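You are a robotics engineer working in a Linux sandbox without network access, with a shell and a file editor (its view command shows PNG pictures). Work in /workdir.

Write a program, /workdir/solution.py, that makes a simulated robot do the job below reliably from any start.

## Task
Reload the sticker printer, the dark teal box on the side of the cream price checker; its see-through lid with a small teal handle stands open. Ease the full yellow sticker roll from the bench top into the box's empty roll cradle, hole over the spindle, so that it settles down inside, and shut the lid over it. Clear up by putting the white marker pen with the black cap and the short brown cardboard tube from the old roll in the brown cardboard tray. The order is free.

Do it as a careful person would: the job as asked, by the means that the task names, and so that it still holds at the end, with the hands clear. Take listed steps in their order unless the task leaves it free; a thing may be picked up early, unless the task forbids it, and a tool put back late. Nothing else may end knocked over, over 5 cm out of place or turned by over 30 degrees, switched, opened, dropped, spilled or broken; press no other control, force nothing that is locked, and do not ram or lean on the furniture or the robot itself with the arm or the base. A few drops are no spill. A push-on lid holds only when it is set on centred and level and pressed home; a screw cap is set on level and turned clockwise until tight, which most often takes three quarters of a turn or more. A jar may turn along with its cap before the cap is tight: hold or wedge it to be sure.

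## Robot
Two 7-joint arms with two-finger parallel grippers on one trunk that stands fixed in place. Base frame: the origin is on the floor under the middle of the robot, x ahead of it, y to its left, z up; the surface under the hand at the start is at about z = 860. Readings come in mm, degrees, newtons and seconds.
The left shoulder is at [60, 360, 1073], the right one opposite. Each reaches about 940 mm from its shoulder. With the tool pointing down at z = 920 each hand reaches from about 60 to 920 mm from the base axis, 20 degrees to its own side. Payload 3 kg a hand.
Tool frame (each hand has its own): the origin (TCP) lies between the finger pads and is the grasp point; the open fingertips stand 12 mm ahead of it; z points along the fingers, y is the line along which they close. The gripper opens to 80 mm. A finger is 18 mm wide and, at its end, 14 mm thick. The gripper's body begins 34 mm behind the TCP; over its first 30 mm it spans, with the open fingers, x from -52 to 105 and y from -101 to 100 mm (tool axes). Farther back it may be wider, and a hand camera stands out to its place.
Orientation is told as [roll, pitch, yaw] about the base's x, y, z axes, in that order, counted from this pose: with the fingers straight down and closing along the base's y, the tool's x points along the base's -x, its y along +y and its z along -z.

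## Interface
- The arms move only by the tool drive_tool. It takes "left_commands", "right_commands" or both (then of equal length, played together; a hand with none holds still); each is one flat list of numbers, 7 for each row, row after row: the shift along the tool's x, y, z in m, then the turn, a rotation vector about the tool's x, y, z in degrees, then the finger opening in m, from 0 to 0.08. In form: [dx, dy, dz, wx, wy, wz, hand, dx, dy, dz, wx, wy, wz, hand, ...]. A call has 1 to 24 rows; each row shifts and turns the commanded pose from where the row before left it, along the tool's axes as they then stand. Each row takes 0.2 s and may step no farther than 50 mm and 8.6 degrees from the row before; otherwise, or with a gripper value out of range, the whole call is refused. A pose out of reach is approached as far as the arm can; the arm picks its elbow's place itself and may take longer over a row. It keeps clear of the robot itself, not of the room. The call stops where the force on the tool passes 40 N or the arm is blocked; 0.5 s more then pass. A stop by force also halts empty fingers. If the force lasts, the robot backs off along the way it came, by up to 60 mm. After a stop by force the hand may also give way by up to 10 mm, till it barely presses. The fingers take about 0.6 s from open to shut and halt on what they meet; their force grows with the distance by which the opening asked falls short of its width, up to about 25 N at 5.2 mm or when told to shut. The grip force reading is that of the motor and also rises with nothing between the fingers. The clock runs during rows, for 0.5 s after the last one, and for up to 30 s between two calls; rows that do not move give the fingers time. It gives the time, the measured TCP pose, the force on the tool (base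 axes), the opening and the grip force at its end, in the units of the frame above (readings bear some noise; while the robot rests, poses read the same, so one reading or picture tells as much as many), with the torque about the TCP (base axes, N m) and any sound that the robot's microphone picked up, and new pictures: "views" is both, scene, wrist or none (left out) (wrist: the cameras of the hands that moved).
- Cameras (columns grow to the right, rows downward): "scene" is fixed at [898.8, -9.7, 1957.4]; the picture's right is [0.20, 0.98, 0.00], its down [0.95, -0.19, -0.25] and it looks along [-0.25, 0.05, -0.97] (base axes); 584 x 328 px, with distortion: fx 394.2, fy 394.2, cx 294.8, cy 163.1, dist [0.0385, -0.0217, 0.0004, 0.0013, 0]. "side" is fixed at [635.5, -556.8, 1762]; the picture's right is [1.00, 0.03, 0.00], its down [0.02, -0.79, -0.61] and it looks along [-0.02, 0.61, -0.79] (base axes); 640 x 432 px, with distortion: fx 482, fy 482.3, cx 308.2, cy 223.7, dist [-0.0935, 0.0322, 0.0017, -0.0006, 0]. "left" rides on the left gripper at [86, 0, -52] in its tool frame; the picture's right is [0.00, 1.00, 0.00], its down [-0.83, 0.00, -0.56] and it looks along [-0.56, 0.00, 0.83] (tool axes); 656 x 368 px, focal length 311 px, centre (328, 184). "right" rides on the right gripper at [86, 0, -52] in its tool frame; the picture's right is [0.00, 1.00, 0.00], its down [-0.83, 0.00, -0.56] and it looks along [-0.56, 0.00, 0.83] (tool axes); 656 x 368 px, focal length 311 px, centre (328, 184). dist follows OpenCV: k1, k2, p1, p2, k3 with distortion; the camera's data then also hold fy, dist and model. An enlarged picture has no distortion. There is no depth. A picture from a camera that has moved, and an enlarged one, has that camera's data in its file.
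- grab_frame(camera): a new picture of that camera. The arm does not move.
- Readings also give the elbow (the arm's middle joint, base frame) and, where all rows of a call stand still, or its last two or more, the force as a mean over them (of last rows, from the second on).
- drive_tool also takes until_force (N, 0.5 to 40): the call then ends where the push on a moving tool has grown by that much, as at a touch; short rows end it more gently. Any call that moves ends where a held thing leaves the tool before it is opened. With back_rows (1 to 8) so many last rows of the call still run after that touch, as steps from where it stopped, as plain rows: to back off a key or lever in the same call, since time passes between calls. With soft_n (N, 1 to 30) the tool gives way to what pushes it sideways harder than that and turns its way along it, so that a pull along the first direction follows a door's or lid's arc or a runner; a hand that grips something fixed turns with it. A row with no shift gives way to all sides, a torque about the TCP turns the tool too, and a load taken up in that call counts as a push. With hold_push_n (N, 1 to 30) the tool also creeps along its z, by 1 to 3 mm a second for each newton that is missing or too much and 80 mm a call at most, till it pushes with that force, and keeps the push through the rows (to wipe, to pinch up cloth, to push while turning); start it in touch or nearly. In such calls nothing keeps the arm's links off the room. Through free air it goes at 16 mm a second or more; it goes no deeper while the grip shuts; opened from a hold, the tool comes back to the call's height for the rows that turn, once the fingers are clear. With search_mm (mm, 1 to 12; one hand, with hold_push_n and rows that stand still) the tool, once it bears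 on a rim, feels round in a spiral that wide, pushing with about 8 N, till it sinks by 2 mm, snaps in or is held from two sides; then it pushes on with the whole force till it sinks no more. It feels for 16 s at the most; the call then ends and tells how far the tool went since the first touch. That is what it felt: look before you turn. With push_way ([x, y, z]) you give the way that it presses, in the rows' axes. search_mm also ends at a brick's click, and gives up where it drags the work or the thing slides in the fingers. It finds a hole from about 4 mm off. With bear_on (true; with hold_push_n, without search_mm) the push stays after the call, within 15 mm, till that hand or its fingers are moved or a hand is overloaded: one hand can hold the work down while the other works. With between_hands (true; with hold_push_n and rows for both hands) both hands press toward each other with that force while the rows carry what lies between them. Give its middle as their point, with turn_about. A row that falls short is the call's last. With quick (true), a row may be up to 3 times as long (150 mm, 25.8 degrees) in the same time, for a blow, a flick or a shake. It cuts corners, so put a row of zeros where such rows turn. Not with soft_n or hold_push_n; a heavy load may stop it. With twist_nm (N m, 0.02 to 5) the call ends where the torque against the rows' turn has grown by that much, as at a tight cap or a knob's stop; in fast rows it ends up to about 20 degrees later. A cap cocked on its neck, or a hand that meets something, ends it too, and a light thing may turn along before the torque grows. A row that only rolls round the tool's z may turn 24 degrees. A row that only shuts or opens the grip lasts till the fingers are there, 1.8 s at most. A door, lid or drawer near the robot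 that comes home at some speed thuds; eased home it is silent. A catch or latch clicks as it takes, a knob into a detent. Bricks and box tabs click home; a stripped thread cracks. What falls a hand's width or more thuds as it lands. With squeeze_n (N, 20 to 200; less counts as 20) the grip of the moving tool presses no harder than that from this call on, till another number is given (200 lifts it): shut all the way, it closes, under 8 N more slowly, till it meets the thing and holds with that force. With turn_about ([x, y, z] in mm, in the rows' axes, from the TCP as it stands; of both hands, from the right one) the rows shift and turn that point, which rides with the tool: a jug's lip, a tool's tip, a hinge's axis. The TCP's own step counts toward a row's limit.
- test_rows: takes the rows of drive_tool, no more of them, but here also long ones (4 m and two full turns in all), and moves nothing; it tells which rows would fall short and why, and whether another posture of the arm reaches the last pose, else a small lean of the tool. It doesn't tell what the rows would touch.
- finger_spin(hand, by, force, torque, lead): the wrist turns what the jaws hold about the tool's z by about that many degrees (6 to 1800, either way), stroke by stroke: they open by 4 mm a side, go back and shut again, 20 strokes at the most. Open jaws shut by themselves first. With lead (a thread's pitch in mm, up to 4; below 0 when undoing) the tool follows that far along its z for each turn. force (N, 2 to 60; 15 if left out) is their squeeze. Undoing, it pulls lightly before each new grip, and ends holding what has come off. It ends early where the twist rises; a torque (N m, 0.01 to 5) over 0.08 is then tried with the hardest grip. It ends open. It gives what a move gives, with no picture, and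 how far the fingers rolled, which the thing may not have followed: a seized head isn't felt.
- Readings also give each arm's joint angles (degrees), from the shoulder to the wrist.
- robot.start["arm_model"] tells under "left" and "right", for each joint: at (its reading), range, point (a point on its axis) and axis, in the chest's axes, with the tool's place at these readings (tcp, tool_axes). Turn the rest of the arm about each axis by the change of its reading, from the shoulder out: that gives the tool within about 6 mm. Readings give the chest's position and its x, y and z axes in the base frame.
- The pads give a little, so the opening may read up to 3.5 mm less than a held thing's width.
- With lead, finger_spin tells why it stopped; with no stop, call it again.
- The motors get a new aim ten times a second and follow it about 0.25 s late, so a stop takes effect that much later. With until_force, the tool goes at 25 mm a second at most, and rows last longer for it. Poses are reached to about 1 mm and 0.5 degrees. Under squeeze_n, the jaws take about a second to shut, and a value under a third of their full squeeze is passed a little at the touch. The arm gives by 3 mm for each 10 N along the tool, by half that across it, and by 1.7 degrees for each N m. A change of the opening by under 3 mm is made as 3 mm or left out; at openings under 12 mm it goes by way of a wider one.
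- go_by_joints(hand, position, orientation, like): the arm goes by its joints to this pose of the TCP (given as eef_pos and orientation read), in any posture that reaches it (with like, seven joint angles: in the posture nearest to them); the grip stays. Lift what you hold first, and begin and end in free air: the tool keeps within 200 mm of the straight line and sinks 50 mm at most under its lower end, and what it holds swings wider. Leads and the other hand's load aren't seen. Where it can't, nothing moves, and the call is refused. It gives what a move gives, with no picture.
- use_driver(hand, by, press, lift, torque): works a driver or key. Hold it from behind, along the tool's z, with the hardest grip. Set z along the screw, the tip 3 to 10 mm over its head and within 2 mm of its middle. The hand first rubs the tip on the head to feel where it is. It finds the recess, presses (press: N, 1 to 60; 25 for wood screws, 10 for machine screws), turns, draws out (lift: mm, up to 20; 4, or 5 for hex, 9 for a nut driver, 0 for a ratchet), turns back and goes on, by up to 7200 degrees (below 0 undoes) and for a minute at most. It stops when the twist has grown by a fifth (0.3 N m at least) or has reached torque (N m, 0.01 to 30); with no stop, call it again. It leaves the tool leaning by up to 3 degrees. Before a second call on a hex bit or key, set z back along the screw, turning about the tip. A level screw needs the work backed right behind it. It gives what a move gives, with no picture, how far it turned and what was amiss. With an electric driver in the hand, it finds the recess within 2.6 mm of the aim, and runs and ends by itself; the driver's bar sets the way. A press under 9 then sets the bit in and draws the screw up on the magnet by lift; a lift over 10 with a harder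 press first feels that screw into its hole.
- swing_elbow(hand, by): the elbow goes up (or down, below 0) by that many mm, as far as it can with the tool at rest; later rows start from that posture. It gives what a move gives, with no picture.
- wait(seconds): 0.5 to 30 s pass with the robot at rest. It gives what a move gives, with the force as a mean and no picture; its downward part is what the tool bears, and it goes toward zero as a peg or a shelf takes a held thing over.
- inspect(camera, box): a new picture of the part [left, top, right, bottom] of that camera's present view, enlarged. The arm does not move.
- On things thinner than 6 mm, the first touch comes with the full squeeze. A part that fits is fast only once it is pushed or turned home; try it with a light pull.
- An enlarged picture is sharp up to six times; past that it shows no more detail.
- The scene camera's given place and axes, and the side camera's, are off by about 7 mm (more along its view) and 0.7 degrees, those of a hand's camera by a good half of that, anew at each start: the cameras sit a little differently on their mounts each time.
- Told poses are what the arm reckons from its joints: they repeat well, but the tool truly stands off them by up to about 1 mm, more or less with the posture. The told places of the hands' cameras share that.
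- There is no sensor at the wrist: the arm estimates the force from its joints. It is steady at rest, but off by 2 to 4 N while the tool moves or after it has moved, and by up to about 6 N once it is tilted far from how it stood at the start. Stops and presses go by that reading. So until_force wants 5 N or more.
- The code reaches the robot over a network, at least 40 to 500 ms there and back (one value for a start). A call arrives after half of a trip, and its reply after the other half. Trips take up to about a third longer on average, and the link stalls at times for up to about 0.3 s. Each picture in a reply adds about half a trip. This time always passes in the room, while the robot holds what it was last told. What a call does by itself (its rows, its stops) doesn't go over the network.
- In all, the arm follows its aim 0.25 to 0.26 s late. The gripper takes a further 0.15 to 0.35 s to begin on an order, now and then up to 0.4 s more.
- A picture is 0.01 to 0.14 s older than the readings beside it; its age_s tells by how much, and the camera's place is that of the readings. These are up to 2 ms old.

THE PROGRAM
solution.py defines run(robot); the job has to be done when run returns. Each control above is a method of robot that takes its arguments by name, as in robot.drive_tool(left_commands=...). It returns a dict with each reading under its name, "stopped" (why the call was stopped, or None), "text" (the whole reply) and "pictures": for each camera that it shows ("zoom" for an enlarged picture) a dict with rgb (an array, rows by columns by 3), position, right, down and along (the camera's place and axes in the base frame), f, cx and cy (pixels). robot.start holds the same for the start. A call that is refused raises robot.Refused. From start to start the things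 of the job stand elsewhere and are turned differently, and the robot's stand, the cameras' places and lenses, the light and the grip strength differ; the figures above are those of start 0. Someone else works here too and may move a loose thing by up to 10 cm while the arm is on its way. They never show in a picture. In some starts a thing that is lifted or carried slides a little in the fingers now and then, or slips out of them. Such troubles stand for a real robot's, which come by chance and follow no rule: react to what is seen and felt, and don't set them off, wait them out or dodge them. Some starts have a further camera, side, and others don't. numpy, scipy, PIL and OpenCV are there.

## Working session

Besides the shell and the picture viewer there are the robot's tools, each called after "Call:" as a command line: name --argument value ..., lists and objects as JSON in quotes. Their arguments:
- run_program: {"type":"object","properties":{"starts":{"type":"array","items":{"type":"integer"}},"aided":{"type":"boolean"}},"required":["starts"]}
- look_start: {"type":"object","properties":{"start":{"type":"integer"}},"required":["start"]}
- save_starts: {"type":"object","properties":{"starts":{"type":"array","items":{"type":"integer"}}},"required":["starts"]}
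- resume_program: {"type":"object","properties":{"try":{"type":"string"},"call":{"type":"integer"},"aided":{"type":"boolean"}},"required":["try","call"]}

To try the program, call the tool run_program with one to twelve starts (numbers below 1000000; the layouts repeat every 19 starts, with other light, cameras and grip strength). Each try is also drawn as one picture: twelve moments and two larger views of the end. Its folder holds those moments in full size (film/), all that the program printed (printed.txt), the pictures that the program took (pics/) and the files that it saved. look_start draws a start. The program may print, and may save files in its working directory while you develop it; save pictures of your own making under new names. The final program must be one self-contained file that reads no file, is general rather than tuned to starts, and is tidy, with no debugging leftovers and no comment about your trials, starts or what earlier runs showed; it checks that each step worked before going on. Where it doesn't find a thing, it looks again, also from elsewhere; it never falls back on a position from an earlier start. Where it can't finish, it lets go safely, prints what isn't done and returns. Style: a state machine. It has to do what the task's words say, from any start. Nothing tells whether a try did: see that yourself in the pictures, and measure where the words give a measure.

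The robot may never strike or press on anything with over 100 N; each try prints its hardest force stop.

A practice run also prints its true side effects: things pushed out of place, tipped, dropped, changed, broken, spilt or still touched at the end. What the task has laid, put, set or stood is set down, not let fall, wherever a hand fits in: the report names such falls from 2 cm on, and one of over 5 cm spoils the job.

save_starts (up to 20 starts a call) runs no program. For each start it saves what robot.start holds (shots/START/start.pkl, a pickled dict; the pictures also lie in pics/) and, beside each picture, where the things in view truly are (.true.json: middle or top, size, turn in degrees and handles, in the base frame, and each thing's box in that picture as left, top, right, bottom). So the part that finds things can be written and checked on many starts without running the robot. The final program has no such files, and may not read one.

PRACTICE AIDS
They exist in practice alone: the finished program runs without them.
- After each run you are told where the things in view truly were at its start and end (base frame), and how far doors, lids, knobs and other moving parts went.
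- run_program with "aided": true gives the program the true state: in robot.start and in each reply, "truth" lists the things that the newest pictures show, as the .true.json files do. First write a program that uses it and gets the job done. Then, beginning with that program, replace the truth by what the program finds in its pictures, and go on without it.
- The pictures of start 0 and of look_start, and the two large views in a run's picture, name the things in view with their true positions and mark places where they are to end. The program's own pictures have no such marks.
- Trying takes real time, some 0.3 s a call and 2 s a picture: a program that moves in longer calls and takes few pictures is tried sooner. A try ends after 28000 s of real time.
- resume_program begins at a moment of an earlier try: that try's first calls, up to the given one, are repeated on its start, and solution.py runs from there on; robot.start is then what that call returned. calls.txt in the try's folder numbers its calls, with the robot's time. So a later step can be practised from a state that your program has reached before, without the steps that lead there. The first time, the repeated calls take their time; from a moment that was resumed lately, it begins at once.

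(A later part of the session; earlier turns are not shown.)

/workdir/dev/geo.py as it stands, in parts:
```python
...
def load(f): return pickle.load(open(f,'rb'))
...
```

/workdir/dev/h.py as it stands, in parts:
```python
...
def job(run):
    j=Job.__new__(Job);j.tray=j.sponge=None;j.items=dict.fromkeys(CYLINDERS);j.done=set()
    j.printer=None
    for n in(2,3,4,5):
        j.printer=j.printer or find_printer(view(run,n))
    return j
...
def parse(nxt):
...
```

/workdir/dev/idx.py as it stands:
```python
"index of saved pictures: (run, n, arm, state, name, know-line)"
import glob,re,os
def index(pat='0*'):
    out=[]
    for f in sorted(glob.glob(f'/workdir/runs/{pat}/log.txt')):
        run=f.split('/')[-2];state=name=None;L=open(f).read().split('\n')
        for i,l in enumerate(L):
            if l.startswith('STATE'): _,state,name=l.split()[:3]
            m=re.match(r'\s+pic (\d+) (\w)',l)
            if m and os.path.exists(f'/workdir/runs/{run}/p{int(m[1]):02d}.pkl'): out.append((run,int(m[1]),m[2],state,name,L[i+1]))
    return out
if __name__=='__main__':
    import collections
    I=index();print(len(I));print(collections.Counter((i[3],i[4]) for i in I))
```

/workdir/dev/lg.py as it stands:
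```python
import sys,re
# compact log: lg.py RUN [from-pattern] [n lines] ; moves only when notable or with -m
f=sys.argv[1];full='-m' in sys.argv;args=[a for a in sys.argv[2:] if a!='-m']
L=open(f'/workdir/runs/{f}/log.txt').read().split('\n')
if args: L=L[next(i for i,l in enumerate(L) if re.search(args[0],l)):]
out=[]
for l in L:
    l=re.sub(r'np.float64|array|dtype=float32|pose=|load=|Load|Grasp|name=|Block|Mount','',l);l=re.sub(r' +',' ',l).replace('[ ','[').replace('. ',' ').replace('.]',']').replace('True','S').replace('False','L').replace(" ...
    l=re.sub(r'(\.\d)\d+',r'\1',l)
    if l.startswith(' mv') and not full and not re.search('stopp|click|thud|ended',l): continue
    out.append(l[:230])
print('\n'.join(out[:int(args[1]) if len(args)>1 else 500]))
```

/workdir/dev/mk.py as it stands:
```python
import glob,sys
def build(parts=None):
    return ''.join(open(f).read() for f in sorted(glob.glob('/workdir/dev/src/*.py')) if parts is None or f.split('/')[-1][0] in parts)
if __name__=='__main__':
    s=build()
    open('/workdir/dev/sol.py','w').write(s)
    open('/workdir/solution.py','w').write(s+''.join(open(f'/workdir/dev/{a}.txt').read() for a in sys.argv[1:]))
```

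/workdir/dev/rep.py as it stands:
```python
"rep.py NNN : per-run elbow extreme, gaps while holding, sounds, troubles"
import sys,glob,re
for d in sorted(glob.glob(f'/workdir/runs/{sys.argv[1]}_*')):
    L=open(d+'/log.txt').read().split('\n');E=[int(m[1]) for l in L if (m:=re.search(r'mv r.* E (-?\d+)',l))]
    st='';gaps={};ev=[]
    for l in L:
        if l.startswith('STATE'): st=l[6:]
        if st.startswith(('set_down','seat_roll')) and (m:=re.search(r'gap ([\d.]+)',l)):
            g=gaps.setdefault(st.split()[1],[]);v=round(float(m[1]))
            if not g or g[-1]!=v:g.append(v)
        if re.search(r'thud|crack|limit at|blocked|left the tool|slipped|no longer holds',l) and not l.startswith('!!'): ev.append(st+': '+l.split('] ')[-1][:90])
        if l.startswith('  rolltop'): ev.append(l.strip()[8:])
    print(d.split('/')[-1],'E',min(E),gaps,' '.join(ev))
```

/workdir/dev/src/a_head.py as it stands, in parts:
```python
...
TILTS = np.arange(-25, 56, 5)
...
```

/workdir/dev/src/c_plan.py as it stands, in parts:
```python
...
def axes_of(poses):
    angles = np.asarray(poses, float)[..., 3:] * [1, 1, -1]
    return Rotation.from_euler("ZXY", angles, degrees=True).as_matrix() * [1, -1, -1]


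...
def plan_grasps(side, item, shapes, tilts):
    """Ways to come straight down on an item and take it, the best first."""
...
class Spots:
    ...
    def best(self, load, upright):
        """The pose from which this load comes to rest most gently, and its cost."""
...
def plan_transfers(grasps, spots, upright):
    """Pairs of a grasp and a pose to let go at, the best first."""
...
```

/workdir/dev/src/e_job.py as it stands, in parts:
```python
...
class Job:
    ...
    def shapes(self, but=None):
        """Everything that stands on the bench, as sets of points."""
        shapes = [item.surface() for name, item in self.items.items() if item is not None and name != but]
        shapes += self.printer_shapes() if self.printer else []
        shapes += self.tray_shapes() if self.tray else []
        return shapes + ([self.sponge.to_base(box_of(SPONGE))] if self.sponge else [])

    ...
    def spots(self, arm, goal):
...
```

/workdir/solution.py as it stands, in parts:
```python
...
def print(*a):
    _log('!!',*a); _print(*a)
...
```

Call:
run_program --starts '[100,101,102,103,104,105,106,107,108,109]'

```text
start 100: the program ran to its end; ended at 250 s after 158 calls; force stops 0; side effects: none; picture: runs/017_start100/film.png
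truly, at the start (base frame, mm): sticker roll middle [641.0, 112.0, 882.0], turned -29.0 degrees; sticker roll bay top [668.0, -224.0, 905.0], turned -180.0 degrees; sticker roll lid middle [667.0, -288.0, 1013.0], turned to 105.0 degrees (shut 0.0, open 105.0); marker pen middle [890.0, 328.0, 869.0], turned 177.0 degrees; cardboard delivery tray middle [900.0, 150.0, 887.0], turned -180.0 degrees; empty roll core middle [728.0, 27.0, 882.0], turned -111.0 degrees; print button middle [737.0, -217.0, 1011.0], slid to -0.0 (shut 0.0, open 3.0); green tea price tag middle [650.0, -542.0, 1105.0], turned -180.0 degrees; battery pack middle [605.0, -220.0, 897.0], turned -180.0 degrees; green tea bottle middle [491.0, -606.0, 1203.0], turned -166.0 degrees; green tea bottle middle [555.0, -612.0, 1203.0], turned 165.0 degrees; bottle cap middle [491.0, -606.0, 1272.0], turned -166.0 degrees; bottle cap middle [555.0, -612.0, 1272.0], turned 165.0 degrees; green tea bottle middle [619.0, -609.0, 1203.0], turned -172.0 degrees; power button middle [793.0, -217.0, 1011.0], slid to -0.0 (shut 0.0, open 3.0); bottle cap middle [619.0, -609.0, 1272.0], turned -172.0 degrees
truly, at the end (base frame, mm): sticker roll middle [666.0, -225.0, 927.0], turned 62.0 degrees; sticker roll bay top [668.0, -224.0, 905.0], turned -180.0 degrees; sticker roll lid middle [667.0, -217.0, 959.0], turned to -0.0 degrees (shut 0.0, open 105.0); marker pen middle [890.0, 176.0, 873.0], turned 180.0 degrees; cardboard delivery tray middle [900.0, 150.0, 887.0], turned 180.0 degrees; empty roll core middle [876.0, 128.0, 886.0], turned -105.0 degrees; print button middle [737.0, -217.0, 1011.0], slid to -0.0 (shut 0.0, open 3.0); power button middle [793.0, -217.0, 1011.0], slid to -0.0 (shut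 0.0, open 3.0); battery pack middle [605.0, -220.0, 897.0], turned -180.0 degrees; green tea price tag middle [650.0, -542.0, 1105.0], turned -180.0 degrees; sponge middle [611.0, 14.0, 876.0]; green tea bottle middle [491.0, -606.0, 1203.0], turned -166.0 degrees; bottle cap middle [491.0, -606.0, 1272.0], turned -166.0 degrees; green tea bottle middle [555.0, -612.0, 1203.0], turned 165.0 degrees; bottle cap middle [555.0, -612.0, 1272.0], turned 165.0 degrees; green tea bottle middle [619.0, -609.0, 1203.0], turned -172.0 degrees
truly, parts that move: sticker roll lid turns from 0 (shut) to 105 (open) degrees: 105 at the start, -0 to 105 on the way, -0 at the end; print button slides from 0 (shut) to 3 (open) mm: -0 at the start, -0 to -0 on the way, -0 at the end; power button slides from 0 (shut) to 3 (open) mm: -0 at the start, -0 to -0 on the way, -0 at the end; kitchen scale tare button slides from 0 (shut) to 2 (open) mm: -0 at the start, -0 to -0 on the way, -0 at the end; spares drawer slides from 0 (shut) to 330 (open) mm: 0 at the start, 0 to 0 on the way, 0 at the end; stationery drawer slides from 0 (shut) to 330 (open) mm: 0 at the start, 0 to 0 on the way, 0 at the end
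approach: the tube is no longer where it was
take: the right arm was stopped: stopped in row 3 (right hand): the held thing left the tool; the commanded pose is now the measured one
seat_roll: the roll slipped out of the fingers
The job is done.

start 101: the program ran to its end; ended at 207 s after 118 calls; force stops 0; side effects: none; picture: runs/017_start101/film.png
truly, at the start (base frame, mm): sticker roll middle [639.0, 179.0, 882.0], turned -10.0 degrees; sticker roll bay top [667.0, -224.0, 905.0], turned 180.0 degrees; sticker roll lid middle [667.0, -288.0, 1013.0], turned to 105.0 degrees (shut 0.0, open 105.0); marker pen middle [735.0, 228.0, 869.0], turned 110.0 degrees; cardboard delivery tray middle [900.0, 150.0, 887.0], turned 180.0 degrees; empty roll core middle [753.0, 41.0, 882.0], turned -136.0 degrees; battery pack middle [604.0, -220.0, 897.0], turned 180.0 degrees; print button middle [737.0, -217.0, 1011.0], slid to -0.0 (shut 0.0, open 3.0); green tea price tag middle [280.0, -542.0, 1105.0], turned 180.0 degrees; green tea price tag middle [650.0, -542.0, 1105.0], turned 180.0 degrees; green tea bottle middle [491.0, -606.0, 1203.0], turned -166.0 degrees; power button middle [793.0, -217.0, 1011.0], slid to -0.0 (shut 0.0, open 3.0); bottle cap middle [491.0, -606.0, 1272.0], turned -166.0 degrees; green tea bottle middle [555.0, -612.0, 1203.0], turned 165.0 degrees; green tea bottle middle [330.0, -607.0, 1203.0], turned -164.0 degrees; bottle cap middle [555.0, -612.0, 1272.0], turned 165.0 degrees
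truly, at the end (base frame, mm): sticker roll middle [665.0, -225.0, 927.0], turned -83.0 degrees; sticker roll bay top [667.0, -224.0, 905.0], turned 180.0 degrees; sticker roll lid middle [667.0, -217.0, 959.0], turned to -0.0 degrees (shut 0.0, open 105.0); marker pen middle [894.0, 172.0, 873.0], turned 0.0 degrees; cardboard delivery tray middle [899.0, 149.0, 887.0], turned -180.0 degrees; empty roll core middle [876.0, 125.0, 886.0], turned -143.0 degrees; print button middle [737.0, -217.0, 1011.0], slid to -0.0 (shut 0.0, open 3.0); power button middle [793.0, -217.0, 1011.0], slid to -0.0 (shut 0.0, open 3.0); battery pack middle [604.0, -220.0, 897.0], turned 180.0 degrees; green tea price tag middle [650.0, -542.0, 1105.0], turned 180.0 degrees; sponge middle [610.0, 10.0, 876.0]; green tea bottle middle [491.0, -606.0, 1203.0], turned -166.0 degrees; bottle cap middle [491.0, -606.0, 1272.0], turned -166.0 degrees; green tea bottle middle [555.0, -612.0, 1203.0], turned 165.0 degrees; bottle cap middle [555.0, -612.0, 1272.0], turned 165.0 degrees; green tea bottle middle [619.0, -609.0, 1203.0], turned -172.0 degrees
truly, parts that move: sticker roll lid turns from 0 (shut) to 105 (open) degrees: 105 at the start, -0 to 105 on the way, -0 at the end; print button slides from 0 (shut) to 3 (open) mm: -0 at the start, -0 to -0 on the way, -0 at the end; power button slides from 0 (shut) to 3 (open) mm: -0 at the start, -0 to -0 on the way, -0 at the end; kitchen scale tare button slides from 0 (shut) to 2 (open) mm: -0 at the start, -0 to -0 on the way, -0 at the end; spares drawer slides from 0 (shut) to 330 (open) mm: 0 at the start, 0 to 0 on the way, 0 at the end; stationery drawer slides from 0 (shut) to 330 (open) mm: 0 at the start, 0 to 0 on the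 way, 0 at the end
approach: the pen is no longer where it was
approach: the pen is no longer where it was
The job is done.

start 102: the program ran to its end; ended at 192 s after 102 calls; force stops 0; side effects: none; picture: runs/017_start102/film.png
truly, at the start (base frame, mm): sticker roll middle [586.0, 146.0, 882.0], turned 10.0 degrees; sticker roll bay top [667.0, -224.0, 905.0], turned 180.0 degrees; sticker roll lid middle [667.0, -288.0, 1013.0], turned to 105.0 degrees (shut 0.0, open 105.0); marker pen middle [755.0, 277.0, 869.0], turned -6.0 degrees; cardboard delivery tray middle [900.0, 150.0, 887.0], turned 180.0 degrees; empty roll core middle [518.0, 217.0, 882.0], turned -150.0 degrees; print button middle [737.0, -217.0, 1011.0], slid to -0.0 (shut 0.0, open 3.0); battery pack middle [604.0, -220.0, 897.0], turned 180.0 degrees; power button middle [793.0, -217.0, 1011.0], slid to -0.0 (shut 0.0, open 3.0); green tea price tag middle [650.0, -542.0, 1105.0], turned 180.0 degrees; green tea bottle middle [491.0, -606.0, 1203.0], turned -166.0 degrees; bottle cap middle [491.0, -606.0, 1272.0], turned -166.0 degrees; green tea bottle middle [555.0, -612.0, 1203.0], turned 165.0 degrees; bottle cap middle [555.0, -612.0, 1272.0], turned 165.0 degrees; green tea bottle middle [619.0, -609.0, 1203.0], turned -172.0 degrees; bottle cap middle [619.0, -609.0, 1272.0], turned -172.0 degrees
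truly, at the end (base frame, mm): sticker roll middle [667.0, -222.0, 927.0], turned -63.0 degrees; sticker roll bay top [667.0, -224.0, 905.0], turned 180.0 degrees; sticker roll lid middle [667.0, -217.0, 959.0], turned to -0.0 degrees (shut 0.0, open 105.0); marker pen middle [887.0, 175.0, 873.0], turned 0.0 degrees; cardboard delivery tray middle [900.0, 150.0, 887.0], turned 180.0 degrees; empty roll core middle [875.0, 127.0, 886.0], turned -165.0 degrees; print button middle [737.0, -217.0, 1011.0], slid to -0.0 (shut 0.0, open 3.0); power button middle [793.0, -217.0, 1011.0], slid to -0.0 (shut 0.0, open 3.0); battery pack middle [604.0, -220.0, 897.0], turned 180.0 degrees; green tea price tag middle [650.0, -542.0, 1105.0], turned 180.0 degrees; sponge middle [610.0, 10.0, 876.0]; green tea bottle middle [491.0, -606.0, 1203.0], turned -166.0 degrees; bottle cap middle [491.0, -606.0, 1272.0], turned -166.0 degrees; green tea bottle middle [555.0, -612.0, 1203.0], turned 165.0 degrees; bottle cap middle [555.0, -612.0, 1272.0], turned 165.0 degrees; green tea bottle middle [619.0, -609.0, 1203.0], turned -172.0 degrees
truly, parts that move: sticker roll lid turns from 0 (shut) to 105 (open) degrees: 105 at the start, -0 to 105 on the way, -0 at the end; print button slides from 0 (shut) to 3 (open) mm: -0 at the start, -0 to -0 on the way, -0 at the end; power button slides from 0 (shut) to 3 (open) mm: -0 at the start, -0 to -0 on the way, -0 at the end; kitchen scale tare button slides from 0 (shut) to 2 (open) mm: -0 at the start, -0 to -0 on the way, -0 at the end; spares drawer slides from 0 (shut) to 330 (open) mm: 0 at the start, 0 to 0 on the way, 0 at the end; stationery drawer slides from 0 (shut) to 330 (open) mm: 0 at the start, 0 to 0 on the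 way, 0 at the end
approach: the pen is no longer where it was
The job is done.

start 103: the program ran to its end; ended at 219 s after 107 calls; force stops 0; side effects: none; picture: runs/017_start103/film.png
truly, at the start (base frame, mm): sticker roll middle [725.0, 86.0, 882.0], turned -44.0 degrees; sticker roll bay top [667.0, -224.0, 905.0], turned 180.0 degrees; sticker roll lid middle [667.0, -288.0, 1013.0], turned to 105.0 degrees (shut 0.0, open 105.0); marker pen middle [780.0, 241.0, 869.0], turned -97.0 degrees; cardboard delivery tray middle [946.0, 168.0, 887.0], turned -172.0 degrees; empty roll core middle [590.0, 120.0, 882.0], turned 89.0 degrees; print button middle [737.0, -217.0, 1011.0], slid to -0.0 (shut 0.0, open 3.0); battery pack middle [604.0, -220.0, 897.0], turned 180.0 degrees; green tea price tag middle [650.0, -542.0, 1105.0], turned 180.0 degrees; power button middle [793.0, -217.0, 1011.0], slid to -0.0 (shut 0.0, open 3.0); green tea bottle middle [491.0, -606.0, 1203.0], turned -166.0 degrees; green tea bottle middle [555.0, -612.0, 1203.0], turned 165.0 degrees; green tea price tag middle [280.0, -542.0, 1105.0], turned 180.0 degrees; green tea bottle middle [619.0, -609.0, 1203.0], turned -172.0 degrees; green tea bottle middle [330.0, -607.0, 1203.0], turned -164.0 degrees; green tea bottle middle [683.0, -606.0, 1203.0], turned 148.0 degrees
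truly, at the end (base frame, mm): sticker roll middle [665.0, -224.0, 927.0], turned -111.0 degrees; sticker roll bay top [667.0, -224.0, 905.0], turned 180.0 degrees; sticker roll lid middle [667.0, -217.0, 959.0], turned to -0.0 degrees (shut 0.0, open 105.0); marker pen middle [920.0, 186.0, 873.0], turned 164.0 degrees; cardboard delivery tray middle [946.0, 168.0, 887.0], turned -172.0 degrees; empty roll core middle [886.0, 146.0, 886.0], turned 94.0 degrees; print button middle [737.0, -217.0, 1011.0], slid to -0.0 (shut 0.0, open 3.0); power button middle [793.0, -217.0, 1011.0], slid to -0.0 (shut 0.0, open 3.0); battery pack middle [604.0, -220.0, 897.0], turned 180.0 degrees; green tea price tag middle [650.0, -542.0, 1105.0], turned 180.0 degrees; sponge middle [610.0, 10.0, 876.0]; green tea bottle middle [491.0, -606.0, 1203.0], turned -166.0 degrees; green tea bottle middle [555.0, -612.0, 1203.0], turned 165.0 degrees; green tea bottle middle [619.0, -609.0, 1203.0], turned -172.0 degrees
truly, parts that move: sticker roll lid turns from 0 (shut) to 105 (open) degrees: 105 at the start, -0 to 105 on the way, -0 at the end; print button slides from 0 (shut) to 3 (open) mm: -0 at the start, -0 to -0 on the way, -0 at the end; power button slides from 0 (shut) to 3 (open) mm: -0 at the start, -0 to -0 on the way, -0 at the end; kitchen scale tare button slides from 0 (shut) to 2 (open) mm: -0 at the start, -0 to -0 on the way, -0 at the end; spares drawer slides from 0 (shut) to 330 (open) mm: 0 at the start, 0 to 0 on the way, 0 at the end; stationery drawer slides from 0 (shut) to 330 (open) mm: 0 at the start, 0 to 0 on the way, 0 at the end
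set_down: the pen slipped out of the fingers
The job is done.

start 104: the program ran to its end; ended at 158 s after 95 calls; force stops 0; side effects: none; picture: runs/017_start104/film.png
truly, at the start (base frame, mm): sticker roll middle [719.0, -9.0, 882.0], turned -88.0 degrees; sticker roll bay top [668.0, -324.0, 905.0], turned -180.0 degrees; sticker roll lid middle [667.0, -388.0, 1013.0], turned to 105.0 degrees (shut 0.0, open 105.0); marker pen middle [786.0, 171.0, 869.0], turned 7.0 degrees; cardboard delivery tray middle [900.0, 50.0, 887.0], turned -180.0 degrees; empty roll core middle [747.0, 221.0, 882.0], turned 10.0 degrees; sponge middle [610.0, -90.0, 876.0]; print button middle [737.0, -317.0, 1011.0], slid to -0.0 (shut 0.0, open 3.0); battery pack middle [605.0, -320.0, 897.0], turned -180.0 degrees; green tea price tag middle [280.0, -642.0, 1105.0], turned -180.0 degrees; green tea price tag middle [260.0, -643.0, 1331.0], turned -180.0 degrees; bottle cap middle [491.0, -706.0, 1272.0], turned -166.0 degrees; green tea bottle middle [491.0, -706.0, 1203.0], turned -166.0 degrees; power button middle [793.0, -317.0, 1011.0], slid to -0.0 (shut 0.0, open 3.0); bottle cap middle [330.0, -707.0, 1272.0], turned -164.0 degrees; green tea bottle middle [330.0, -707.0, 1203.0], turned -164.0 degrees
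truly, at the end (base frame, mm): sticker roll middle [667.0, -324.0, 927.0], turned -151.0 degrees; sticker roll bay top [668.0, -324.0, 905.0], turned -180.0 degrees; sticker roll lid middle [667.0, -317.0, 959.0], turned to -0.0 degrees (shut 0.0, open 105.0); marker pen middle [887.0, 72.0, 873.0], turned 1.0 degrees; cardboard delivery tray middle [900.0, 50.0, 887.0], turned -180.0 degrees; empty roll core middle [840.0, 24.0, 886.0], turned -16.0 degrees; print button middle [737.0, -317.0, 1011.0], slid to -0.0 (shut 0.0, open 3.0); power button middle [793.0, -317.0, 1011.0], slid to -0.0 (shut 0.0, open 3.0); battery pack middle [605.0, -320.0, 897.0], turned -180.0 degrees; sponge middle [610.0, -90.0, 876.0]
truly, parts that move: sticker roll lid turns from 0 (shut) to 105 (open) degrees: 105 at the start, -0 to 105 on the way, -0 at the end; print button slides from 0 (shut) to 3 (open) mm: -0 at the start, -0 to -0 on the way, -0 at the end; power button slides from 0 (shut) to 3 (open) mm: -0 at the start, -0 to -0 on the way, -0 at the end; spares drawer slides from 0 (shut) to 330 (open) mm: 0 at the start, 0 to 0 on the way, 0 at the end; kitchen scale tare button slides from 0 (shut) to 2 (open) mm: -0 at the start, -0 to -0 on the way, -0 at the end; stationery drawer slides from 0 (shut) to 330 (open) mm: 0 at the start, 0 to 0 on the way, 0 at the end
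The job is done.

start 105: the program ran to its end; ended at 167 s after 96 calls; force stops 0; side effects: none; picture: runs/017_start105/film.png
truly, at the start (base frame, mm): sticker roll middle [768.0, 16.0, 882.0], turned -151.0 degrees; sticker roll bay top [717.0, -274.0, 905.0], turned 180.0 degrees; sticker roll lid middle [717.0, -338.0, 1013.0], turned to 105.0 degrees (shut 0.0, open 105.0); marker pen middle [961.0, 272.0, 869.0], turned 160.0 degrees; cardboard delivery tray middle [950.0, 100.0, 887.0], turned 180.0 degrees; empty roll core middle [652.0, 218.0, 882.0], turned 54.0 degrees; bottle cap middle [541.0, -656.0, 1272.0], turned -166.0 degrees; bottle cap middle [605.0, -662.0, 1272.0], turned 165.0 degrees; green tea bottle middle [541.0, -656.0, 1203.0], turned -166.0 degrees; green tea price tag middle [700.0, -592.0, 1105.0], turned 180.0 degrees; bottle cap middle [669.0, -659.0, 1272.0], turned -172.0 degrees; green tea bottle middle [605.0, -662.0, 1203.0], turned 165.0 degrees; green tea bottle middle [669.0, -659.0, 1203.0], turned -172.0 degrees; green tea bottle middle [571.0, -658.0, 1425.0], turned -171.0 degrees; print button middle [787.0, -267.0, 1011.0], slid to -0.0 (shut 0.0, open 3.0); green tea bottle middle [632.0, -659.0, 1425.0], turned -168.0 degrees
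truly, at the end (base frame, mm): sticker roll middle [716.0, -273.0, 927.0], turned 146.0 degrees; sticker roll bay top [717.0, -274.0, 905.0], turned 180.0 degrees; sticker roll lid middle [717.0, -267.0, 959.0], turned to -0.0 degrees (shut 0.0, open 105.0); marker pen middle [941.0, 124.0, 873.0], turned -180.0 degrees; cardboard delivery tray middle [950.0, 100.0, 887.0], turned 180.0 degrees; empty roll core middle [880.0, 86.0, 886.0], turned 65.0 degrees; print button middle [787.0, -267.0, 1011.0], slid to -0.0 (shut 0.0, open 3.0); battery pack middle [654.0, -270.0, 897.0], turned 180.0 degrees; power button middle [843.0, -267.0, 1011.0], slid to -0.0 (shut 0.0, open 3.0); sponge middle [660.0, -40.0, 876.0]
truly, parts that move: sticker roll lid turns from 0 (shut) to 105 (open) degrees: 105 at the start, -0 to 105 on the way, -0 at the end; print button slides from 0 (shut) to 3 (open) mm: -0 at the start, -0 to -0 on the way, -0 at the end; power button slides from 0 (shut) to 3 (open) mm: -0 at the start, -0 to -0 on the way, -0 at the end; spares drawer slides from 0 (shut) to 330 (open) mm: 0 at the start, 0 to 0 on the way, 0 at the end; kitchen scale tare button slides from 0 (shut) to 2 (open) mm: -0 at the start, -0 to -0 on the way, -0 at the end; stationery drawer slides from 0 (shut) to 330 (open) mm: 0 at the start, 0 to 0 on the way, 0 at the end
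The job is done.

start 106: the program ran to its end; ended at 172 s after 92 calls; force stops 0; side effects: marker pen was let fall 3 cm into its place; picture: runs/017_start106/film.png
truly, at the start (base frame, mm): sticker roll middle [722.0, 111.0, 882.0], turned -50.0 degrees; sticker roll bay top [667.0, -224.0, 905.0], turned 180.0 degrees; sticker roll lid middle [667.0, -288.0, 1013.0], turned to 105.0 degrees (shut 0.0, open 105.0); marker pen middle [777.0, 244.0, 869.0], turned -64.0 degrees; cardboard delivery tray middle [976.0, 179.0, 887.0], turned 179.0 degrees; empty roll core middle [667.0, 331.0, 882.0], turned 42.0 degrees; green tea price tag middle [650.0, -542.0, 1105.0], turned 180.0 degrees; green tea bottle middle [619.0, -609.0, 1203.0], turned -172.0 degrees; bottle cap middle [683.0, -606.0, 1272.0], turned 148.0 degrees; green tea bottle middle [555.0, -612.0, 1203.0], turned 165.0 degrees; green tea bottle middle [683.0, -606.0, 1203.0], turned 148.0 degrees; print button middle [737.0, -217.0, 1011.0], slid to -0.0 (shut 0.0, open 3.0); green tea bottle middle [491.0, -606.0, 1203.0], turned -166.0 degrees; bottle cap middle [747.0, -612.0, 1272.0], turned 170.0 degrees; green tea bottle middle [747.0, -612.0, 1203.0], turned 170.0 degrees; green tea bottle middle [582.0, -609.0, 1425.0], turned -168.0 degrees
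truly, at the end (base frame, mm): sticker roll middle [667.0, -224.0, 927.0], turned -122.0 degrees; sticker roll bay top [667.0, -224.0, 905.0], turned 180.0 degrees; sticker roll lid middle [667.0, -217.0, 959.0], turned to -0.0 degrees (shut 0.0, open 105.0); marker pen middle [951.0, 207.0, 873.0], turned 165.0 degrees; cardboard delivery tray middle [976.0, 179.0, 887.0], turned 179.0 degrees; empty roll core middle [917.0, 168.0, 886.0], turned 45.0 degrees; print button middle [737.0, -217.0, 1011.0], slid to -0.0 (shut 0.0, open 3.0); power button middle [793.0, -217.0, 1011.0], slid to -0.0 (shut 0.0, open 3.0); battery pack middle [604.0, -220.0, 897.0], turned 180.0 degrees; green tea price tag middle [650.0, -542.0, 1105.0], turned 180.0 degrees; sponge middle [610.0, 10.0, 876.0]; green tea bottle middle [491.0, -606.0, 1203.0], turned -166.0 degrees; green tea bottle middle [555.0, -612.0, 1203.0], turned 165.0 degrees; green tea bottle middle [619.0, -609.0, 1203.0], turned -172.0 degrees
truly, parts that move: sticker roll lid turns from 0 (shut) to 105 (open) degrees: 105 at the start, -0 to 105 on the way, -0 at the end; print button slides from 0 (shut) to 3 (open) mm: -0 at the start, -0 to -0 on the way, -0 at the end; power button slides from 0 (shut) to 3 (open) mm: -0 at the start, -0 to -0 on the way, -0 at the end; kitchen scale tare button slides from 0 (shut) to 2 (open) mm: -0 at the start, -0 to -0 on the way, -0 at the end; spares drawer slides from 0 (shut) to 330 (open) mm: 0 at the start, 0 to 0 on the way, 0 at the end; stationery drawer slides from 0 (shut) to 330 (open) mm: 0 at the start, 0 to 0 on the way, 0 at the end
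The job is done.

start 107: the program ran to its end; ended at 169 s after 93 calls; force stops 0; side effects: none; picture: runs/017_start107/film.png
truly, at the start (base frame, mm): sticker roll middle [701.0, 48.0, 882.0], turned 98.0 degrees; sticker roll bay top [668.0, -224.0, 905.0], turned -180.0 degrees; sticker roll lid middle [667.0, -288.0, 1013.0], turned to 105.0 degrees (shut 0.0, open 105.0); marker pen middle [914.0, 302.0, 869.0], turned 62.0 degrees; cardboard delivery tray middle [900.0, 150.0, 887.0], turned -180.0 degrees; empty roll core middle [561.0, 201.0, 882.0], turned 30.0 degrees; print button middle [737.0, -217.0, 1011.0], slid to -0.0 (shut 0.0, open 3.0); green tea price tag middle [650.0, -542.0, 1105.0], turned -180.0 degrees; bottle cap middle [491.0, -606.0, 1272.0], turned -166.0 degrees; green tea bottle middle [491.0, -606.0, 1203.0], turned -166.0 degrees; bottle cap middle [555.0, -612.0, 1272.0], turned 165.0 degrees; green tea bottle middle [555.0, -612.0, 1203.0], turned 165.0 degrees; bottle cap middle [619.0, -609.0, 1272.0], turned -172.0 degrees; green tea bottle middle [619.0, -609.0, 1203.0], turned -172.0 degrees; battery pack middle [605.0, -220.0, 897.0], turned -180.0 degrees; power button middle [793.0, -217.0, 1011.0], slid to -0.0 (shut 0.0, open 3.0)
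truly, at the end (base frame, mm): sticker roll middle [669.0, -225.0, 927.0], turned 35.0 degrees; sticker roll bay top [668.0, -224.0, 905.0], turned -180.0 degrees; sticker roll lid middle [667.0, -217.0, 959.0], turned to -0.0 degrees (shut 0.0, open 105.0); marker pen middle [899.0, 176.0, 873.0], turned -2.0 degrees; cardboard delivery tray middle [900.0, 150.0, 887.0], turned 180.0 degrees; empty roll core middle [877.0, 127.0, 886.0], turned 19.0 degrees; print button middle [737.0, -217.0, 1011.0], slid to -0.0 (shut 0.0, open 3.0); power button middle [793.0, -217.0, 1011.0], slid to -0.0 (shut 0.0, open 3.0); battery pack middle [605.0, -220.0, 897.0], turned -180.0 degrees; green tea price tag middle [650.0, -542.0, 1105.0], turned -180.0 degrees; sponge middle [610.0, 10.0, 876.0]; green tea bottle middle [491.0, -606.0, 1203.0], turned -166.0 degrees; bottle cap middle [491.0, -606.0, 1272.0], turned -166.0 degrees; green tea bottle middle [555.0, -612.0, 1203.0], turned 165.0 degrees; bottle cap middle [555.0, -612.0, 1272.0], turned 165.0 degrees; green tea bottle middle [619.0, -609.0, 1203.0], turned -172.0 degrees
truly, parts that move: sticker roll lid turns from 0 (shut) to 105 (open) degrees: 105 at the start, -0 to 105 on the way, -0 at the end; print button slides from 0 (shut) to 3 (open) mm: -0 at the start, -0 to -0 on the way, -0 at the end; power button slides from 0 (shut) to 3 (open) mm: -0 at the start, -0 to -0 on the way, -0 at the end; kitchen scale tare button slides from 0 (shut) to 2 (open) mm: -0 at the start, -0 to -0 on the way, -0 at the end; spares drawer slides from 0 (shut) to 330 (open) mm: 0 at the start, 0 to 0 on the way, 0 at the end; stationery drawer slides from 0 (shut) to 330 (open) mm: 0 at the start, 0 to 0 on the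 way, 0 at the end
The job is done.

start 108: the program ran to its end; ended at 175 s after 101 calls; force stops 0; side effects: none; picture: runs/017_start108/film.png
truly, at the start (base frame, mm): sticker roll middle [742.0, 131.0, 882.0], turned 160.0 degrees; sticker roll bay top [667.0, -224.0, 905.0], turned 180.0 degrees; sticker roll lid middle [667.0, -288.0, 1013.0], turned to 105.0 degrees (shut 0.0, open 105.0); marker pen middle [822.0, 289.0, 869.0], turned -27.0 degrees; cardboard delivery tray middle [900.0, 150.0, 887.0], turned 180.0 degrees; empty roll core middle [556.0, 128.0, 882.0], turned 96.0 degrees; print button middle [737.0, -217.0, 1011.0], slid to -0.0 (shut 0.0, open 3.0); battery pack middle [604.0, -220.0, 897.0], turned 180.0 degrees; power button middle [793.0, -217.0, 1011.0], slid to -0.0 (shut 0.0, open 3.0); green tea price tag middle [650.0, -542.0, 1105.0], turned 180.0 degrees; sponge middle [610.0, 10.0, 876.0]; grape tea bottle middle [562.0, -596.0, 971.0], turned 170.0 degrees; grape tea bottle middle [494.0, -598.0, 971.0], turned -172.0 degrees; green tea bottle middle [747.0, -612.0, 1203.0], turned 170.0 degrees
truly, at the end (base frame, mm): sticker roll middle [668.0, -223.0, 927.0], turned 97.0 degrees; sticker roll bay top [667.0, -224.0, 905.0], turned 180.0 degrees; sticker roll lid middle [667.0, -217.0, 959.0], turned to 0.0 degrees (shut 0.0, open 105.0); marker pen middle [911.0, 171.0, 873.0], turned 1.0 degrees; cardboard delivery tray middle [900.0, 150.0, 887.0], turned 180.0 degrees; empty roll core middle [877.0, 123.0, 886.0], turned 98.0 degrees; print button middle [737.0, -217.0, 1011.0], slid to -0.0 (shut 0.0, open 3.0); power button middle [793.0, -217.0, 1011.0], slid to -0.0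 (shut 0.0, open 3.0); battery pack middle [604.0, -220.0, 897.0], turned 180.0 degrees; green tea price tag middle [650.0, -542.0, 1105.0], turned 180.0 degrees; sponge middle [610.0, 10.0, 876.0]
truly, parts that move: sticker roll lid turns from 0 (shut) to 105 (open) degrees: 105 at the start, 0 to 105 on the way, 0 at the end; print button slides from 0 (shut) to 3 (open) mm: -0 at the start, -0 to -0 on the way, -0 at the end; power button slides from 0 (shut) to 3 (open) mm: -0 at the start, -0 to -0 on the way, -0 at the end; kitchen scale tare button slides from 0 (shut) to 2 (open) mm: -0 at the start, -0 to -0 on the way, -0 at the end; spares drawer slides from 0 (shut) to 330 (open) mm: 0 at the start, 0 to 0 on the way, 0 at the end; stationery drawer slides from 0 (shut) to 330 (open) mm: 0 at the start, 0 to 0 on the way, 0 at the end
approach: the pen is no longer where it was
The job is done.

start 109: the program ran to its end; ended at 178 s after 100 calls; force stops 0; side effects: none; picture: runs/017_start109/film.png
truly, at the start (base frame, mm): sticker roll middle [721.0, 113.0, 882.0], turned 27.0 degrees; sticker roll bay top [667.0, -224.0, 905.0], turned 180.0 degrees; sticker roll lid middle [667.0, -288.0, 1013.0], turned to 105.0 degrees (shut 0.0, open 105.0); marker pen middle [903.0, 289.0, 869.0], turned -23.0 degrees; cardboard delivery tray middle [900.0, 150.0, 887.0], turned 180.0 degrees; empty roll core middle [770.0, 326.0, 882.0], turned 74.0 degrees; print button middle [737.0, -217.0, 1011.0], slid to -0.0 (shut 0.0, open 3.0); power button middle [793.0, -217.0, 1011.0], slid to -0.0 (shut 0.0, open 3.0); battery pack middle [604.0, -220.0, 897.0], turned 180.0 degrees; green tea price tag middle [650.0,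 -542.0, 1105.0], turned 180.0 degrees; bottle cap middle [491.0, -606.0, 1272.0], turned -166.0 degrees; green tea bottle middle [491.0, -606.0, 1203.0], turned -166.0 degrees; bottle cap middle [555.0, -612.0, 1272.0], turned 165.0 degrees; green tea bottle middle [555.0, -612.0, 1203.0], turned 165.0 degrees; bottle cap middle [619.0, -609.0, 1272.0], turned -172.0 degrees; green tea bottle middle [619.0, -609.0, 1203.0], turned -172.0 degrees
truly, at the end (base frame, mm): sticker roll middle [668.0, -225.0, 927.0], turned -48.0 degrees; sticker roll bay top [667.0, -224.0, 905.0], turned 180.0 degrees; sticker roll lid middle [667.0, -217.0, 959.0], turned to 0.0 degrees (shut 0.0, open 105.0); marker pen middle [891.0, 167.0, 872.0], turned 1.0 degrees; cardboard delivery tray middle [900.0, 150.0, 887.0], turned 180.0 degrees; empty roll core middle [874.0, 126.0, 886.0], turned 50.0 degrees; print button middle [737.0, -217.0, 1011.0], slid to -0.0 (shut 0.0, open 3.0); power button middle [793.0, -217.0, 1011.0], slid to -0.0 (shut 0.0, open 3.0); battery pack middle [604.0, -220.0, 897.0], turned 180.0 degrees; green tea price tag middle [650.0, -542.0, 1105.0], turned 180.0 degrees; sponge middle [610.0, 10.0, 876.0]; green tea bottle middle [491.0, -606.0, 1203.0], turned -166.0 degrees; bottle cap middle [491.0, -606.0, 1272.0], turned -166.0 degrees; green tea bottle middle [555.0, -612.0, 1203.0], turned 165.0 degrees; bottle cap middle [555.0, -612.0, 1272.0], turned 165.0 degrees; green tea bottle middle [619.0, -609.0, 1203.0], turned -172.0 degrees
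truly, parts that move: sticker roll lid turns from 0 (shut) to 105 (open) degrees: 105 at the start, 0 to 105 on the way, 0 at the end; print button slides from 0 (shut) to 3 (open) mm: -0 at the start, -0 to -0 on the way, -0 at the end; power button slides from 0 (shut) to 3 (open) mm: -0 at the start, -0 to -0 on the way, -0 at the end; kitchen scale tare button slides from 0 (shut) to 2 (open) mm: -0 at the start, -0 to -0 on the way, -0 at the end; spares drawer slides from 0 (shut) to 330 (open) mm: 0 at the start, 0 to 0 on the way, 0 at the end; stationery drawer slides from 0 (shut) to 330 (open) mm: 0 at the start, 0 to 0 on the way, 0 at the end
approach: the tube is no longer where it was
The job is done.
```

```bash
cd /workdir/dev; F='s/ sp .*//;s/ err \[[^]]*\]//;s/ F \[.*J \[[^]]*\]//'; python3 lg.py 017_start100 "STATE take roll" 70 -m | grep -v "STATE \(rec\|cho\)"| sed "$F;s/, tube:.*//" | grep -v "mv l" | cut -c1-150 | head -50; echo ====; python3 lg.py 017_start103 "STATE plan pen" 22 -m | sed "$F;s/roll.*, pen//" | cut -c1-170;  echo ====; python3 lg.py 017_start106 "STATE plan pen" 24 -m | sed "$F;s/roll.*, pen//" | cut -c1-170; python3 rep.py 017 | cut -c1-30
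```

```text
STATE take roll
 mv r t 103.2 [640 112.3 950.5 40 0 45 ] gap 74.1 G 0.0 
 mv r t 104.0 [640.2 112.9 950.5 40 0 45 ] gap 74.1 G 0.2 
 mv r t 106.3 [640.2 112.9 905.5 40 0 45 ] gap 74.1 G 0.1 
 mv r t 108.0 [640.2 112.9 905.5 40 0 45 ] gap 50.5 G 28.0 
 mv r t 109.2 [640.2 112.9 930.5 40 0 45 ] gap 40.7 G 0.1 stopped in row 3 (right hand): the held thing left the tool; the commanded pose i
!! take: the right arm was stopped: stopped in row 3 (right hand): the held thing left the tool; the commanded pose is now the measured one
 mv r t 110.8 [640 113.4 905.6 40 0.1 45.2] gap 0.0 G 18.5 stopped in row 4 (right hand): the force on the tool changed by as much as was
 mv r t 112.2 [640.1 113.5 919 40.1 0.1 45.4] gap 61.6 G 0.2 
 mv r t 113.6 [640.1 113.5 969 40.1 0.1 45.4] gap 61.6 G 0.0 
 mv r t 114.8 [640.1 113.5 969 40.1 0.1 45.4] gap 79.8 G 0.2 
 mv r t 117.3 [680 -20 1165 40.1 0.1 45.4] gap 79.8 G 0.0 
 mv r t 119.8 [540 -180 1230 -10 0 15] gap 79.8 G 0.0 
STATE search roll
 pic 20 l [655.4 183.2 1059.3 -11.4 0.1 34.1]
 know {roll: ([642.0, 113.6, 882.0], 0, S)
STATE aim roll
 mv r t 128.4 [605.4 94.6 1033.8 27.4 0 34 ] gap 79.8 G 0.0 
 pic 21 r [605 94.6 1034.7 27.5 0 33.9]
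 know {roll: ([640.0, 113.9, 882.0], 0, S)
STATE plan roll
 plan right cradle (([640 , 113.9, 905.5, 40 , 0 , 45 ]), opening=(74.0), (roll, centre=([-16.6, -0 , 16.6]), axis=([0.7, 0 , -0.7])), cost=(1.6))
STATE approach roll
 mv r t 130.2 [640 113.9 950.5 40 0 45 ] gap 79.8 G 0.0 
 pic 22 r [640 113.5 950.5 40.2 -0.1 45.1]
 know {roll: ([640.1, 114.2, 882.0], 0, S)
STATE take roll
 mv r t 131.5 [640 113.9 950.5 40 0 45 ] gap 73.7 G 0.0 
 mv r t 132.3 [640.1 114.2 950.5 40 0 45 ] gap 73.7 G 0.1 
 mv r t 134.7 [640.1 114.2 905.5 40 0 45 ] gap 73.7 G 0.2 
 mv r t 136.4 [640.1 114.2 905.5 40 0 45 ] gap 50.5 G 27.7 
 mv r t 137.6 [640.1 114.2 930.5 40 0 45 ] gap 50.5 G 27.8 
STATE seat_roll roll
 mv r t 139.4 [619.9 -83.8 1022 -33 0 45 ] gap 0.0 G 17.1 stopped in row 6 (right hand): the held thing left the tool; the commanded pos
!! seat_roll: the roll slipped out of the fingers
 mv r t 140.8 [628.6 -0.9 1034.5 -2.7 0.1 45.1] gap 0.0 G 16.9 
 mv r t 142.2 [628.6 -0.9 1034.5 -2.7 0.1 45.1] gap 79.8 G 0.1 
 mv r t 143.6 [680 -20 1165 -2.7 0.1 45.1] gap 79.8 G 0.1 
 mv r t 146.1 [540 -180 1230 -10 0 15] gap 79.8 G 0.1 
STATE search roll
 pic 23 l [655.7 183.8 1158.9 -11.3 0 33.7]
 know {roll: ([685.3, 81.7, 886.0], 38, L)
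STATE aim roll
 mv r t 154.9 [647.8 64.5 1033.8 24.7 0 34 ] gap 79.8 G 0.0 
 pic 24 r [647.6 64.9 1033.6 24.8 -0.2 33.8]
 know {roll: ([683.7, 83.3, 886.0], 40, L)
STATE plan roll
 plan right bench (([683.7, 83.3, 886 , -140 , 0 , -20 ]), opening=(68.0), (roll, centre=([0., 0., 0]), axis=([-0.9, -0 , 0.3])), cost=(13.8))
STATE approach roll
 mv r t 162.2 [678.6 80.6 949.4 -116.5 0 -12.3] gap 79.8 G 0.1 
====
STATE plan pen
 plan left tray (([784.8, 281.6, 875.3, 82.2, 0 , -25 ]), opening=(40.0), (pen, centre=([-35.4, 0 , 23.5]), axis=([-0.9, -0 , 0.4])), cost=(13.7))
STATE approach pen
 mv l t 51.4 [784.8 281.6 920.3 82.2 0 -25 ] gap 80.0 G 0.0 
 mv l t 52.5 [784.8 281.6 920.3 82.2 0 -25 ] gap 80.0 G 0.0 
 pic 7 l [784.9 282.4 919.7 82 -0.3 -25 ]
 know {: ([779.9, 240.7, 869.0], 263, L)} tray (([942.3, 166.7]), 8.2)
STATE take pen
 mv l t 54.5 [784.8 281.6 920.3 82.2 0 -25 ] gap 40.0 G 0.0 
 mv l t 55.6 [785.1 282.3 920.3 82.2 0 -25 ] gap 40.0 G 0.1 
 mv l t 58.4 [785.1 282.3 875.3 82.2 0 -25 ] gap 40.0 G 0.1 
 mv l t 60.1 [785.1 282.3 875.3 82.2 0 -25 ] gap 15.7 G 36.0 
 mv l t 61.5 [785.1 282.3 900.3 82.2 0 -25 ] gap 15.7 G 35.7 
 mv l t 62.5 [785.1 282.3 900.3 82.2 0 -25 ] gap 15.7 G 36.2 
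STATE set_down pen
 mv l t 64.5 [891.4 183.6 943.8 180 0 -20 ] gap 0.0 G 28.2 stopped in row 5 (left hand): the held thing left the tool; the commanded pose
!! set_down: the pen slipped out of the fingers
STATE recover pen
 mv l t 66.2 [812.8 255.8 1007.2 107.5 0.4 -23.7] gap 0.0 G 27.8 
 mv l t 68.1 [812.8 255.8 1007.2 107.5 0.4 -23.7] gap 80.0 G 0.0 
STATE choose pen
STATE aim tube
====
STATE plan pen
 plan left tray (([774.4, 258.4, 876.7, 115.7, -4 , 15 ]), opening=(38.0), (pen, centre=([-16.5, -0 , 3.6]), axis=([-1 , -0 , -0.3])), cost=(8.1))
STATE approach pen
 mv l t 43.2 [774.4 258.4 921.7 115.7 -4 15 ] gap 80.0 G 0.1 
 pic 7 l [773.5 257.9 922 115.8 -3.9 15 ]
 know {: ([780.4, 245.9, 869.0], 296, L)} tray (([978.2, 180.8]), -1.1)
STATE take pen
 mv l t 45.0 [774.4 258.4 921.7 115.7 -4 15 ] gap 38.0 G 0.0 
 mv l t 45.9 [773.9 259.4 921.7 115.7 -4 15 ] gap 38.0 G 0.0 
 mv l t 48.5 [773.9 259.4 876.7 115.7 -4 15 ] gap 38.0 G 0.2 
 mv l t 50.2 [773.9 259.4 876.7 115.7 -4 15 ] gap 16.0 G 26.6 
 mv l t 51.6 [773.9 259.4 901.7 115.7 -4 15 ] gap 16.0 G 27.4 
STATE set_down pen
 mv l t 52.7 [773.9 259.4 907.6 115.7 -4 15 ] gap 16.0 G 27.0 
 mv l t 57.8 [954.6 205.3 994.1 -15 0 45 ] gap 16.0 G 27.3 
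 mv l t 58.9 [954.6 205.3 966.1 -15 0 45 ] gap 16.0 G 26.7 
 pic 8 l [954.1 205.4 966.8 -15.2 0.1 45 ]
 know {: None} tray (([978.2, 180.8]), -1.1)
 mv l t 62.0 [954.6 205.3 921.1 -15 0 45 ] gap 16.0 G 26.9 
 mv l t 63.1 [954.6 205.3 921.1 -15 0 45 ] gap 27.9 G 0.1 
 mv l t 64.7 [954.6 205.3 981.1 -15 0 45 ] gap 27.9 G 0.0 
STATE check_tray pen
 mv l t 66.6 [931.2 187.6 1068.8 -7.7 0 34 ] gap 79.8 G 0.1 
 pic 9 l [930.4 187.5 1069.4 -7.6 0.1 33.9]
017_start100 E -368 {'pen': [1
017_start101 E -360 {'tube': [
017_start102 E -364 {'pen': [1
017_start103 E -361 {'pen': [0
017_start104 E -359 {'pen': [1
017_start105 E -360 {'pen': [1
017_start106 E -363 {'pen': [1
017_start107 E -359 {'tube': [
017_start108 E -358 {'pen': [1
017_start109 E -366 {'tube': [
```

```bash
cd /workdir/dev; cat > t26.py <<'EOF'
"planner: falls for pen in all logged situations"
from h import *
from idx import *
import time,types,sys
def fall(load,rel,floor): return (rel[:3]+axes_of(rel)@load.centre)[2]-floor-9
seen=set()
for run,n,arm,state,name,nxt in index(sys.argv[1] if len(sys.argv)>1 else '01[0147]*'):
    if state!='aim' or name!='pen' or 'know' not in nxt: continue
    it,tray=parse(nxt)
    if not it['pen'] or not tray: continue
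    key=tuple((it['pen'].centre[:2]/15).round())
    if key in seen: continue
    seen.add(key)
    j=job(run);j.items,j.tray,j.name=it,tray,'pen';t0=time.time();out=[]
    for side in(1,-1):
        g=plan_grasps(side,it['pen'],j.shapes(but='pen'),TILTS)
        sp=j.spots(types.SimpleNamespace(side=side),'tray')
        p=plan_transfers(g,sp,False)
        if p:
            G,rel=p[0];out.append(f'side {side} g{G.pose[3:].round().tolist()} c{G.cost:.0f} rel{rel[3:].round().tolist()} fall {fall(G.load,rel,863):.0f} c{sp.best(G.load,False)[1]:.0f}')
            if fall(G.load,rel,863)<15:break
    print(run[1:3]+run[9:],it['pen'].centre[:2].round(),round(it['pen'].yaw),tray.foot[:2].round(),*out,f'{time.time()-t0:.1f}s')
EOF
python3 t26.py | cut -c1-200
```

```text
1011 [779. 244.] 296 [976. 180.] side 1 g[116.0, 0.0, 25.0] c7 rel[-15.0, 0.0, 55.0] fall 33 c78 1.7s
1011 [764. 169.] 291 [976. 180.] side 1 g[111.0, 0.0, -10.0] c17 rel[180.0, 0.0, -20.0] fall 27 c56 1.4s
1014 [907. 291.] 336 [902. 151.] side 1 g[-14.0, -8.0, 10.0] c25 rel[0.0, 0.0, 10.0] fall 9 c5 0.9s
1014 [848. 278.] 334 [902. 151.] side 1 g[-26.0, 0.0, 25.0] c8 rel[0.0, 0.0, 15.0] fall 12 c7 1.5s
1016 [864. 214.] 348 [899. 101.] side 1 g[-12.0, -8.0, 40.0] c28 rel[0.0, 0.0, 30.0] fall 12 c7 1.1s
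1017 [853. 294.] 224 [899. 149.] side 1 g[54.0, -4.0, 25.0] c13 rel[0.0, 0.0, 35.0] fall 15 c15 2.4s
1018 [945. 318.] 353 [900. 149.] side 1 g[-17.0, -8.0, 30.0] c18 rel[0.0, 0.0, 20.0] fall 12 c7 1.3s
103 [955. 286.] 339 [898. 148.] side 1 g[-11.0, -12.0, 25.0] c38 rel[0.0, 0.0, 20.0] fall 6 c4 0.6s
1123 [829. 303.] 9 [898. 150.] side 1 g[-1.0, 0.0, 30.0] c13 rel[0.0, 0.0, 20.0] fall 12 c7 2.4s
1124 [892. 326.] 177 [902. 148.] side 1 g[-13.0, -4.0, 25.0] c11 rel[0.0, 0.0, 20.0] fall 13 c8 2.2s
1125 [735. 227.] 110 [901. 149.] side 1 g[120.0, 4.0, 15.0] c10 rel[0.0, 0.0, 25.0] fall 15 c14 2.5s
1126 [757. 278.] 354 [897. 149.] side 1 g[-6.0, 0.0, 30.0] c1 rel[0.0, 0.0, 20.0] fall 13 c8 3.6s
1132 [823. 291.] 332 [899. 152.] side 1 g[-18.0, 0.0, 30.0] c6 rel[0.0, 0.0, 20.0] fall 12 c7 2.1s
1134 [816. 295.] 312 [898. 152.] side 1 g[122.0, -4.0, 15.0] c10 rel[0.0, 0.0, 25.0] fall 15 c13 2.7s
1134 [733. 284.] 311 [898. 152.] side 1 g[131.0, -4.0, 20.0] c7 rel[0.0, 0.0, 20.0] fall 14 c11 3.6s
1438 [876. 315.] 327 [899. 151.] side 1 g[-23.0, 0.0, 30.0] c6 rel[0.0, 0.0, 20.0] fall 12 c7 1.8s
1447 [788. 174.] 6 [903.  51.] side 1 g[16.0, 0.0, 30.0] c19 rel[0.0, 0.0, 20.0] fall 12 c8 1.5s
1448 [959. 271.] 160 [948. 101.] side 1 g[-20.0, 0.0, 40.0] c12 rel[0.0, 0.0, 30.0] fall 12 c8 0.5s
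17102 [756. 280.] 353 [899. 152.] side 1 g[-7.0, 0.0, 30.0] c1 rel[0.0, 0.0, 20.0] fall 13 c8 3.3s
17102 [661. 291.] 353 [899. 152.] side 1 g[-7.0, 0.0, 30.0] c1 rel[0.0, 0.0, 20.0] fall 13 c8 4.9s
17103 [798. 269.] 274 [942. 167.] side 1 g[94.0, -4.0, 25.0] c9 rel[-15.0, 0.0, 40.0] fall 18 c31 2.1s
17104 [787. 172.] 6 [898.  49.] side 1 g[16.0, 0.0, 25.0] c18 rel[0.0, 0.0, 20.0] fall 12 c7 1.5s
17107 [915. 305.] 62 [900. 150.] side 1 g[42.0, -8.0, 25.0] c30 rel[0.0, 0.0, 35.0] fall 15 c15 1.3s
17108 [887. 302.] 335 [899. 147.] side 1 g[-25.0, -4.0, 30.0] c12 rel[0.0, 0.0, 20.0] fall 12 c7 1.2s
```

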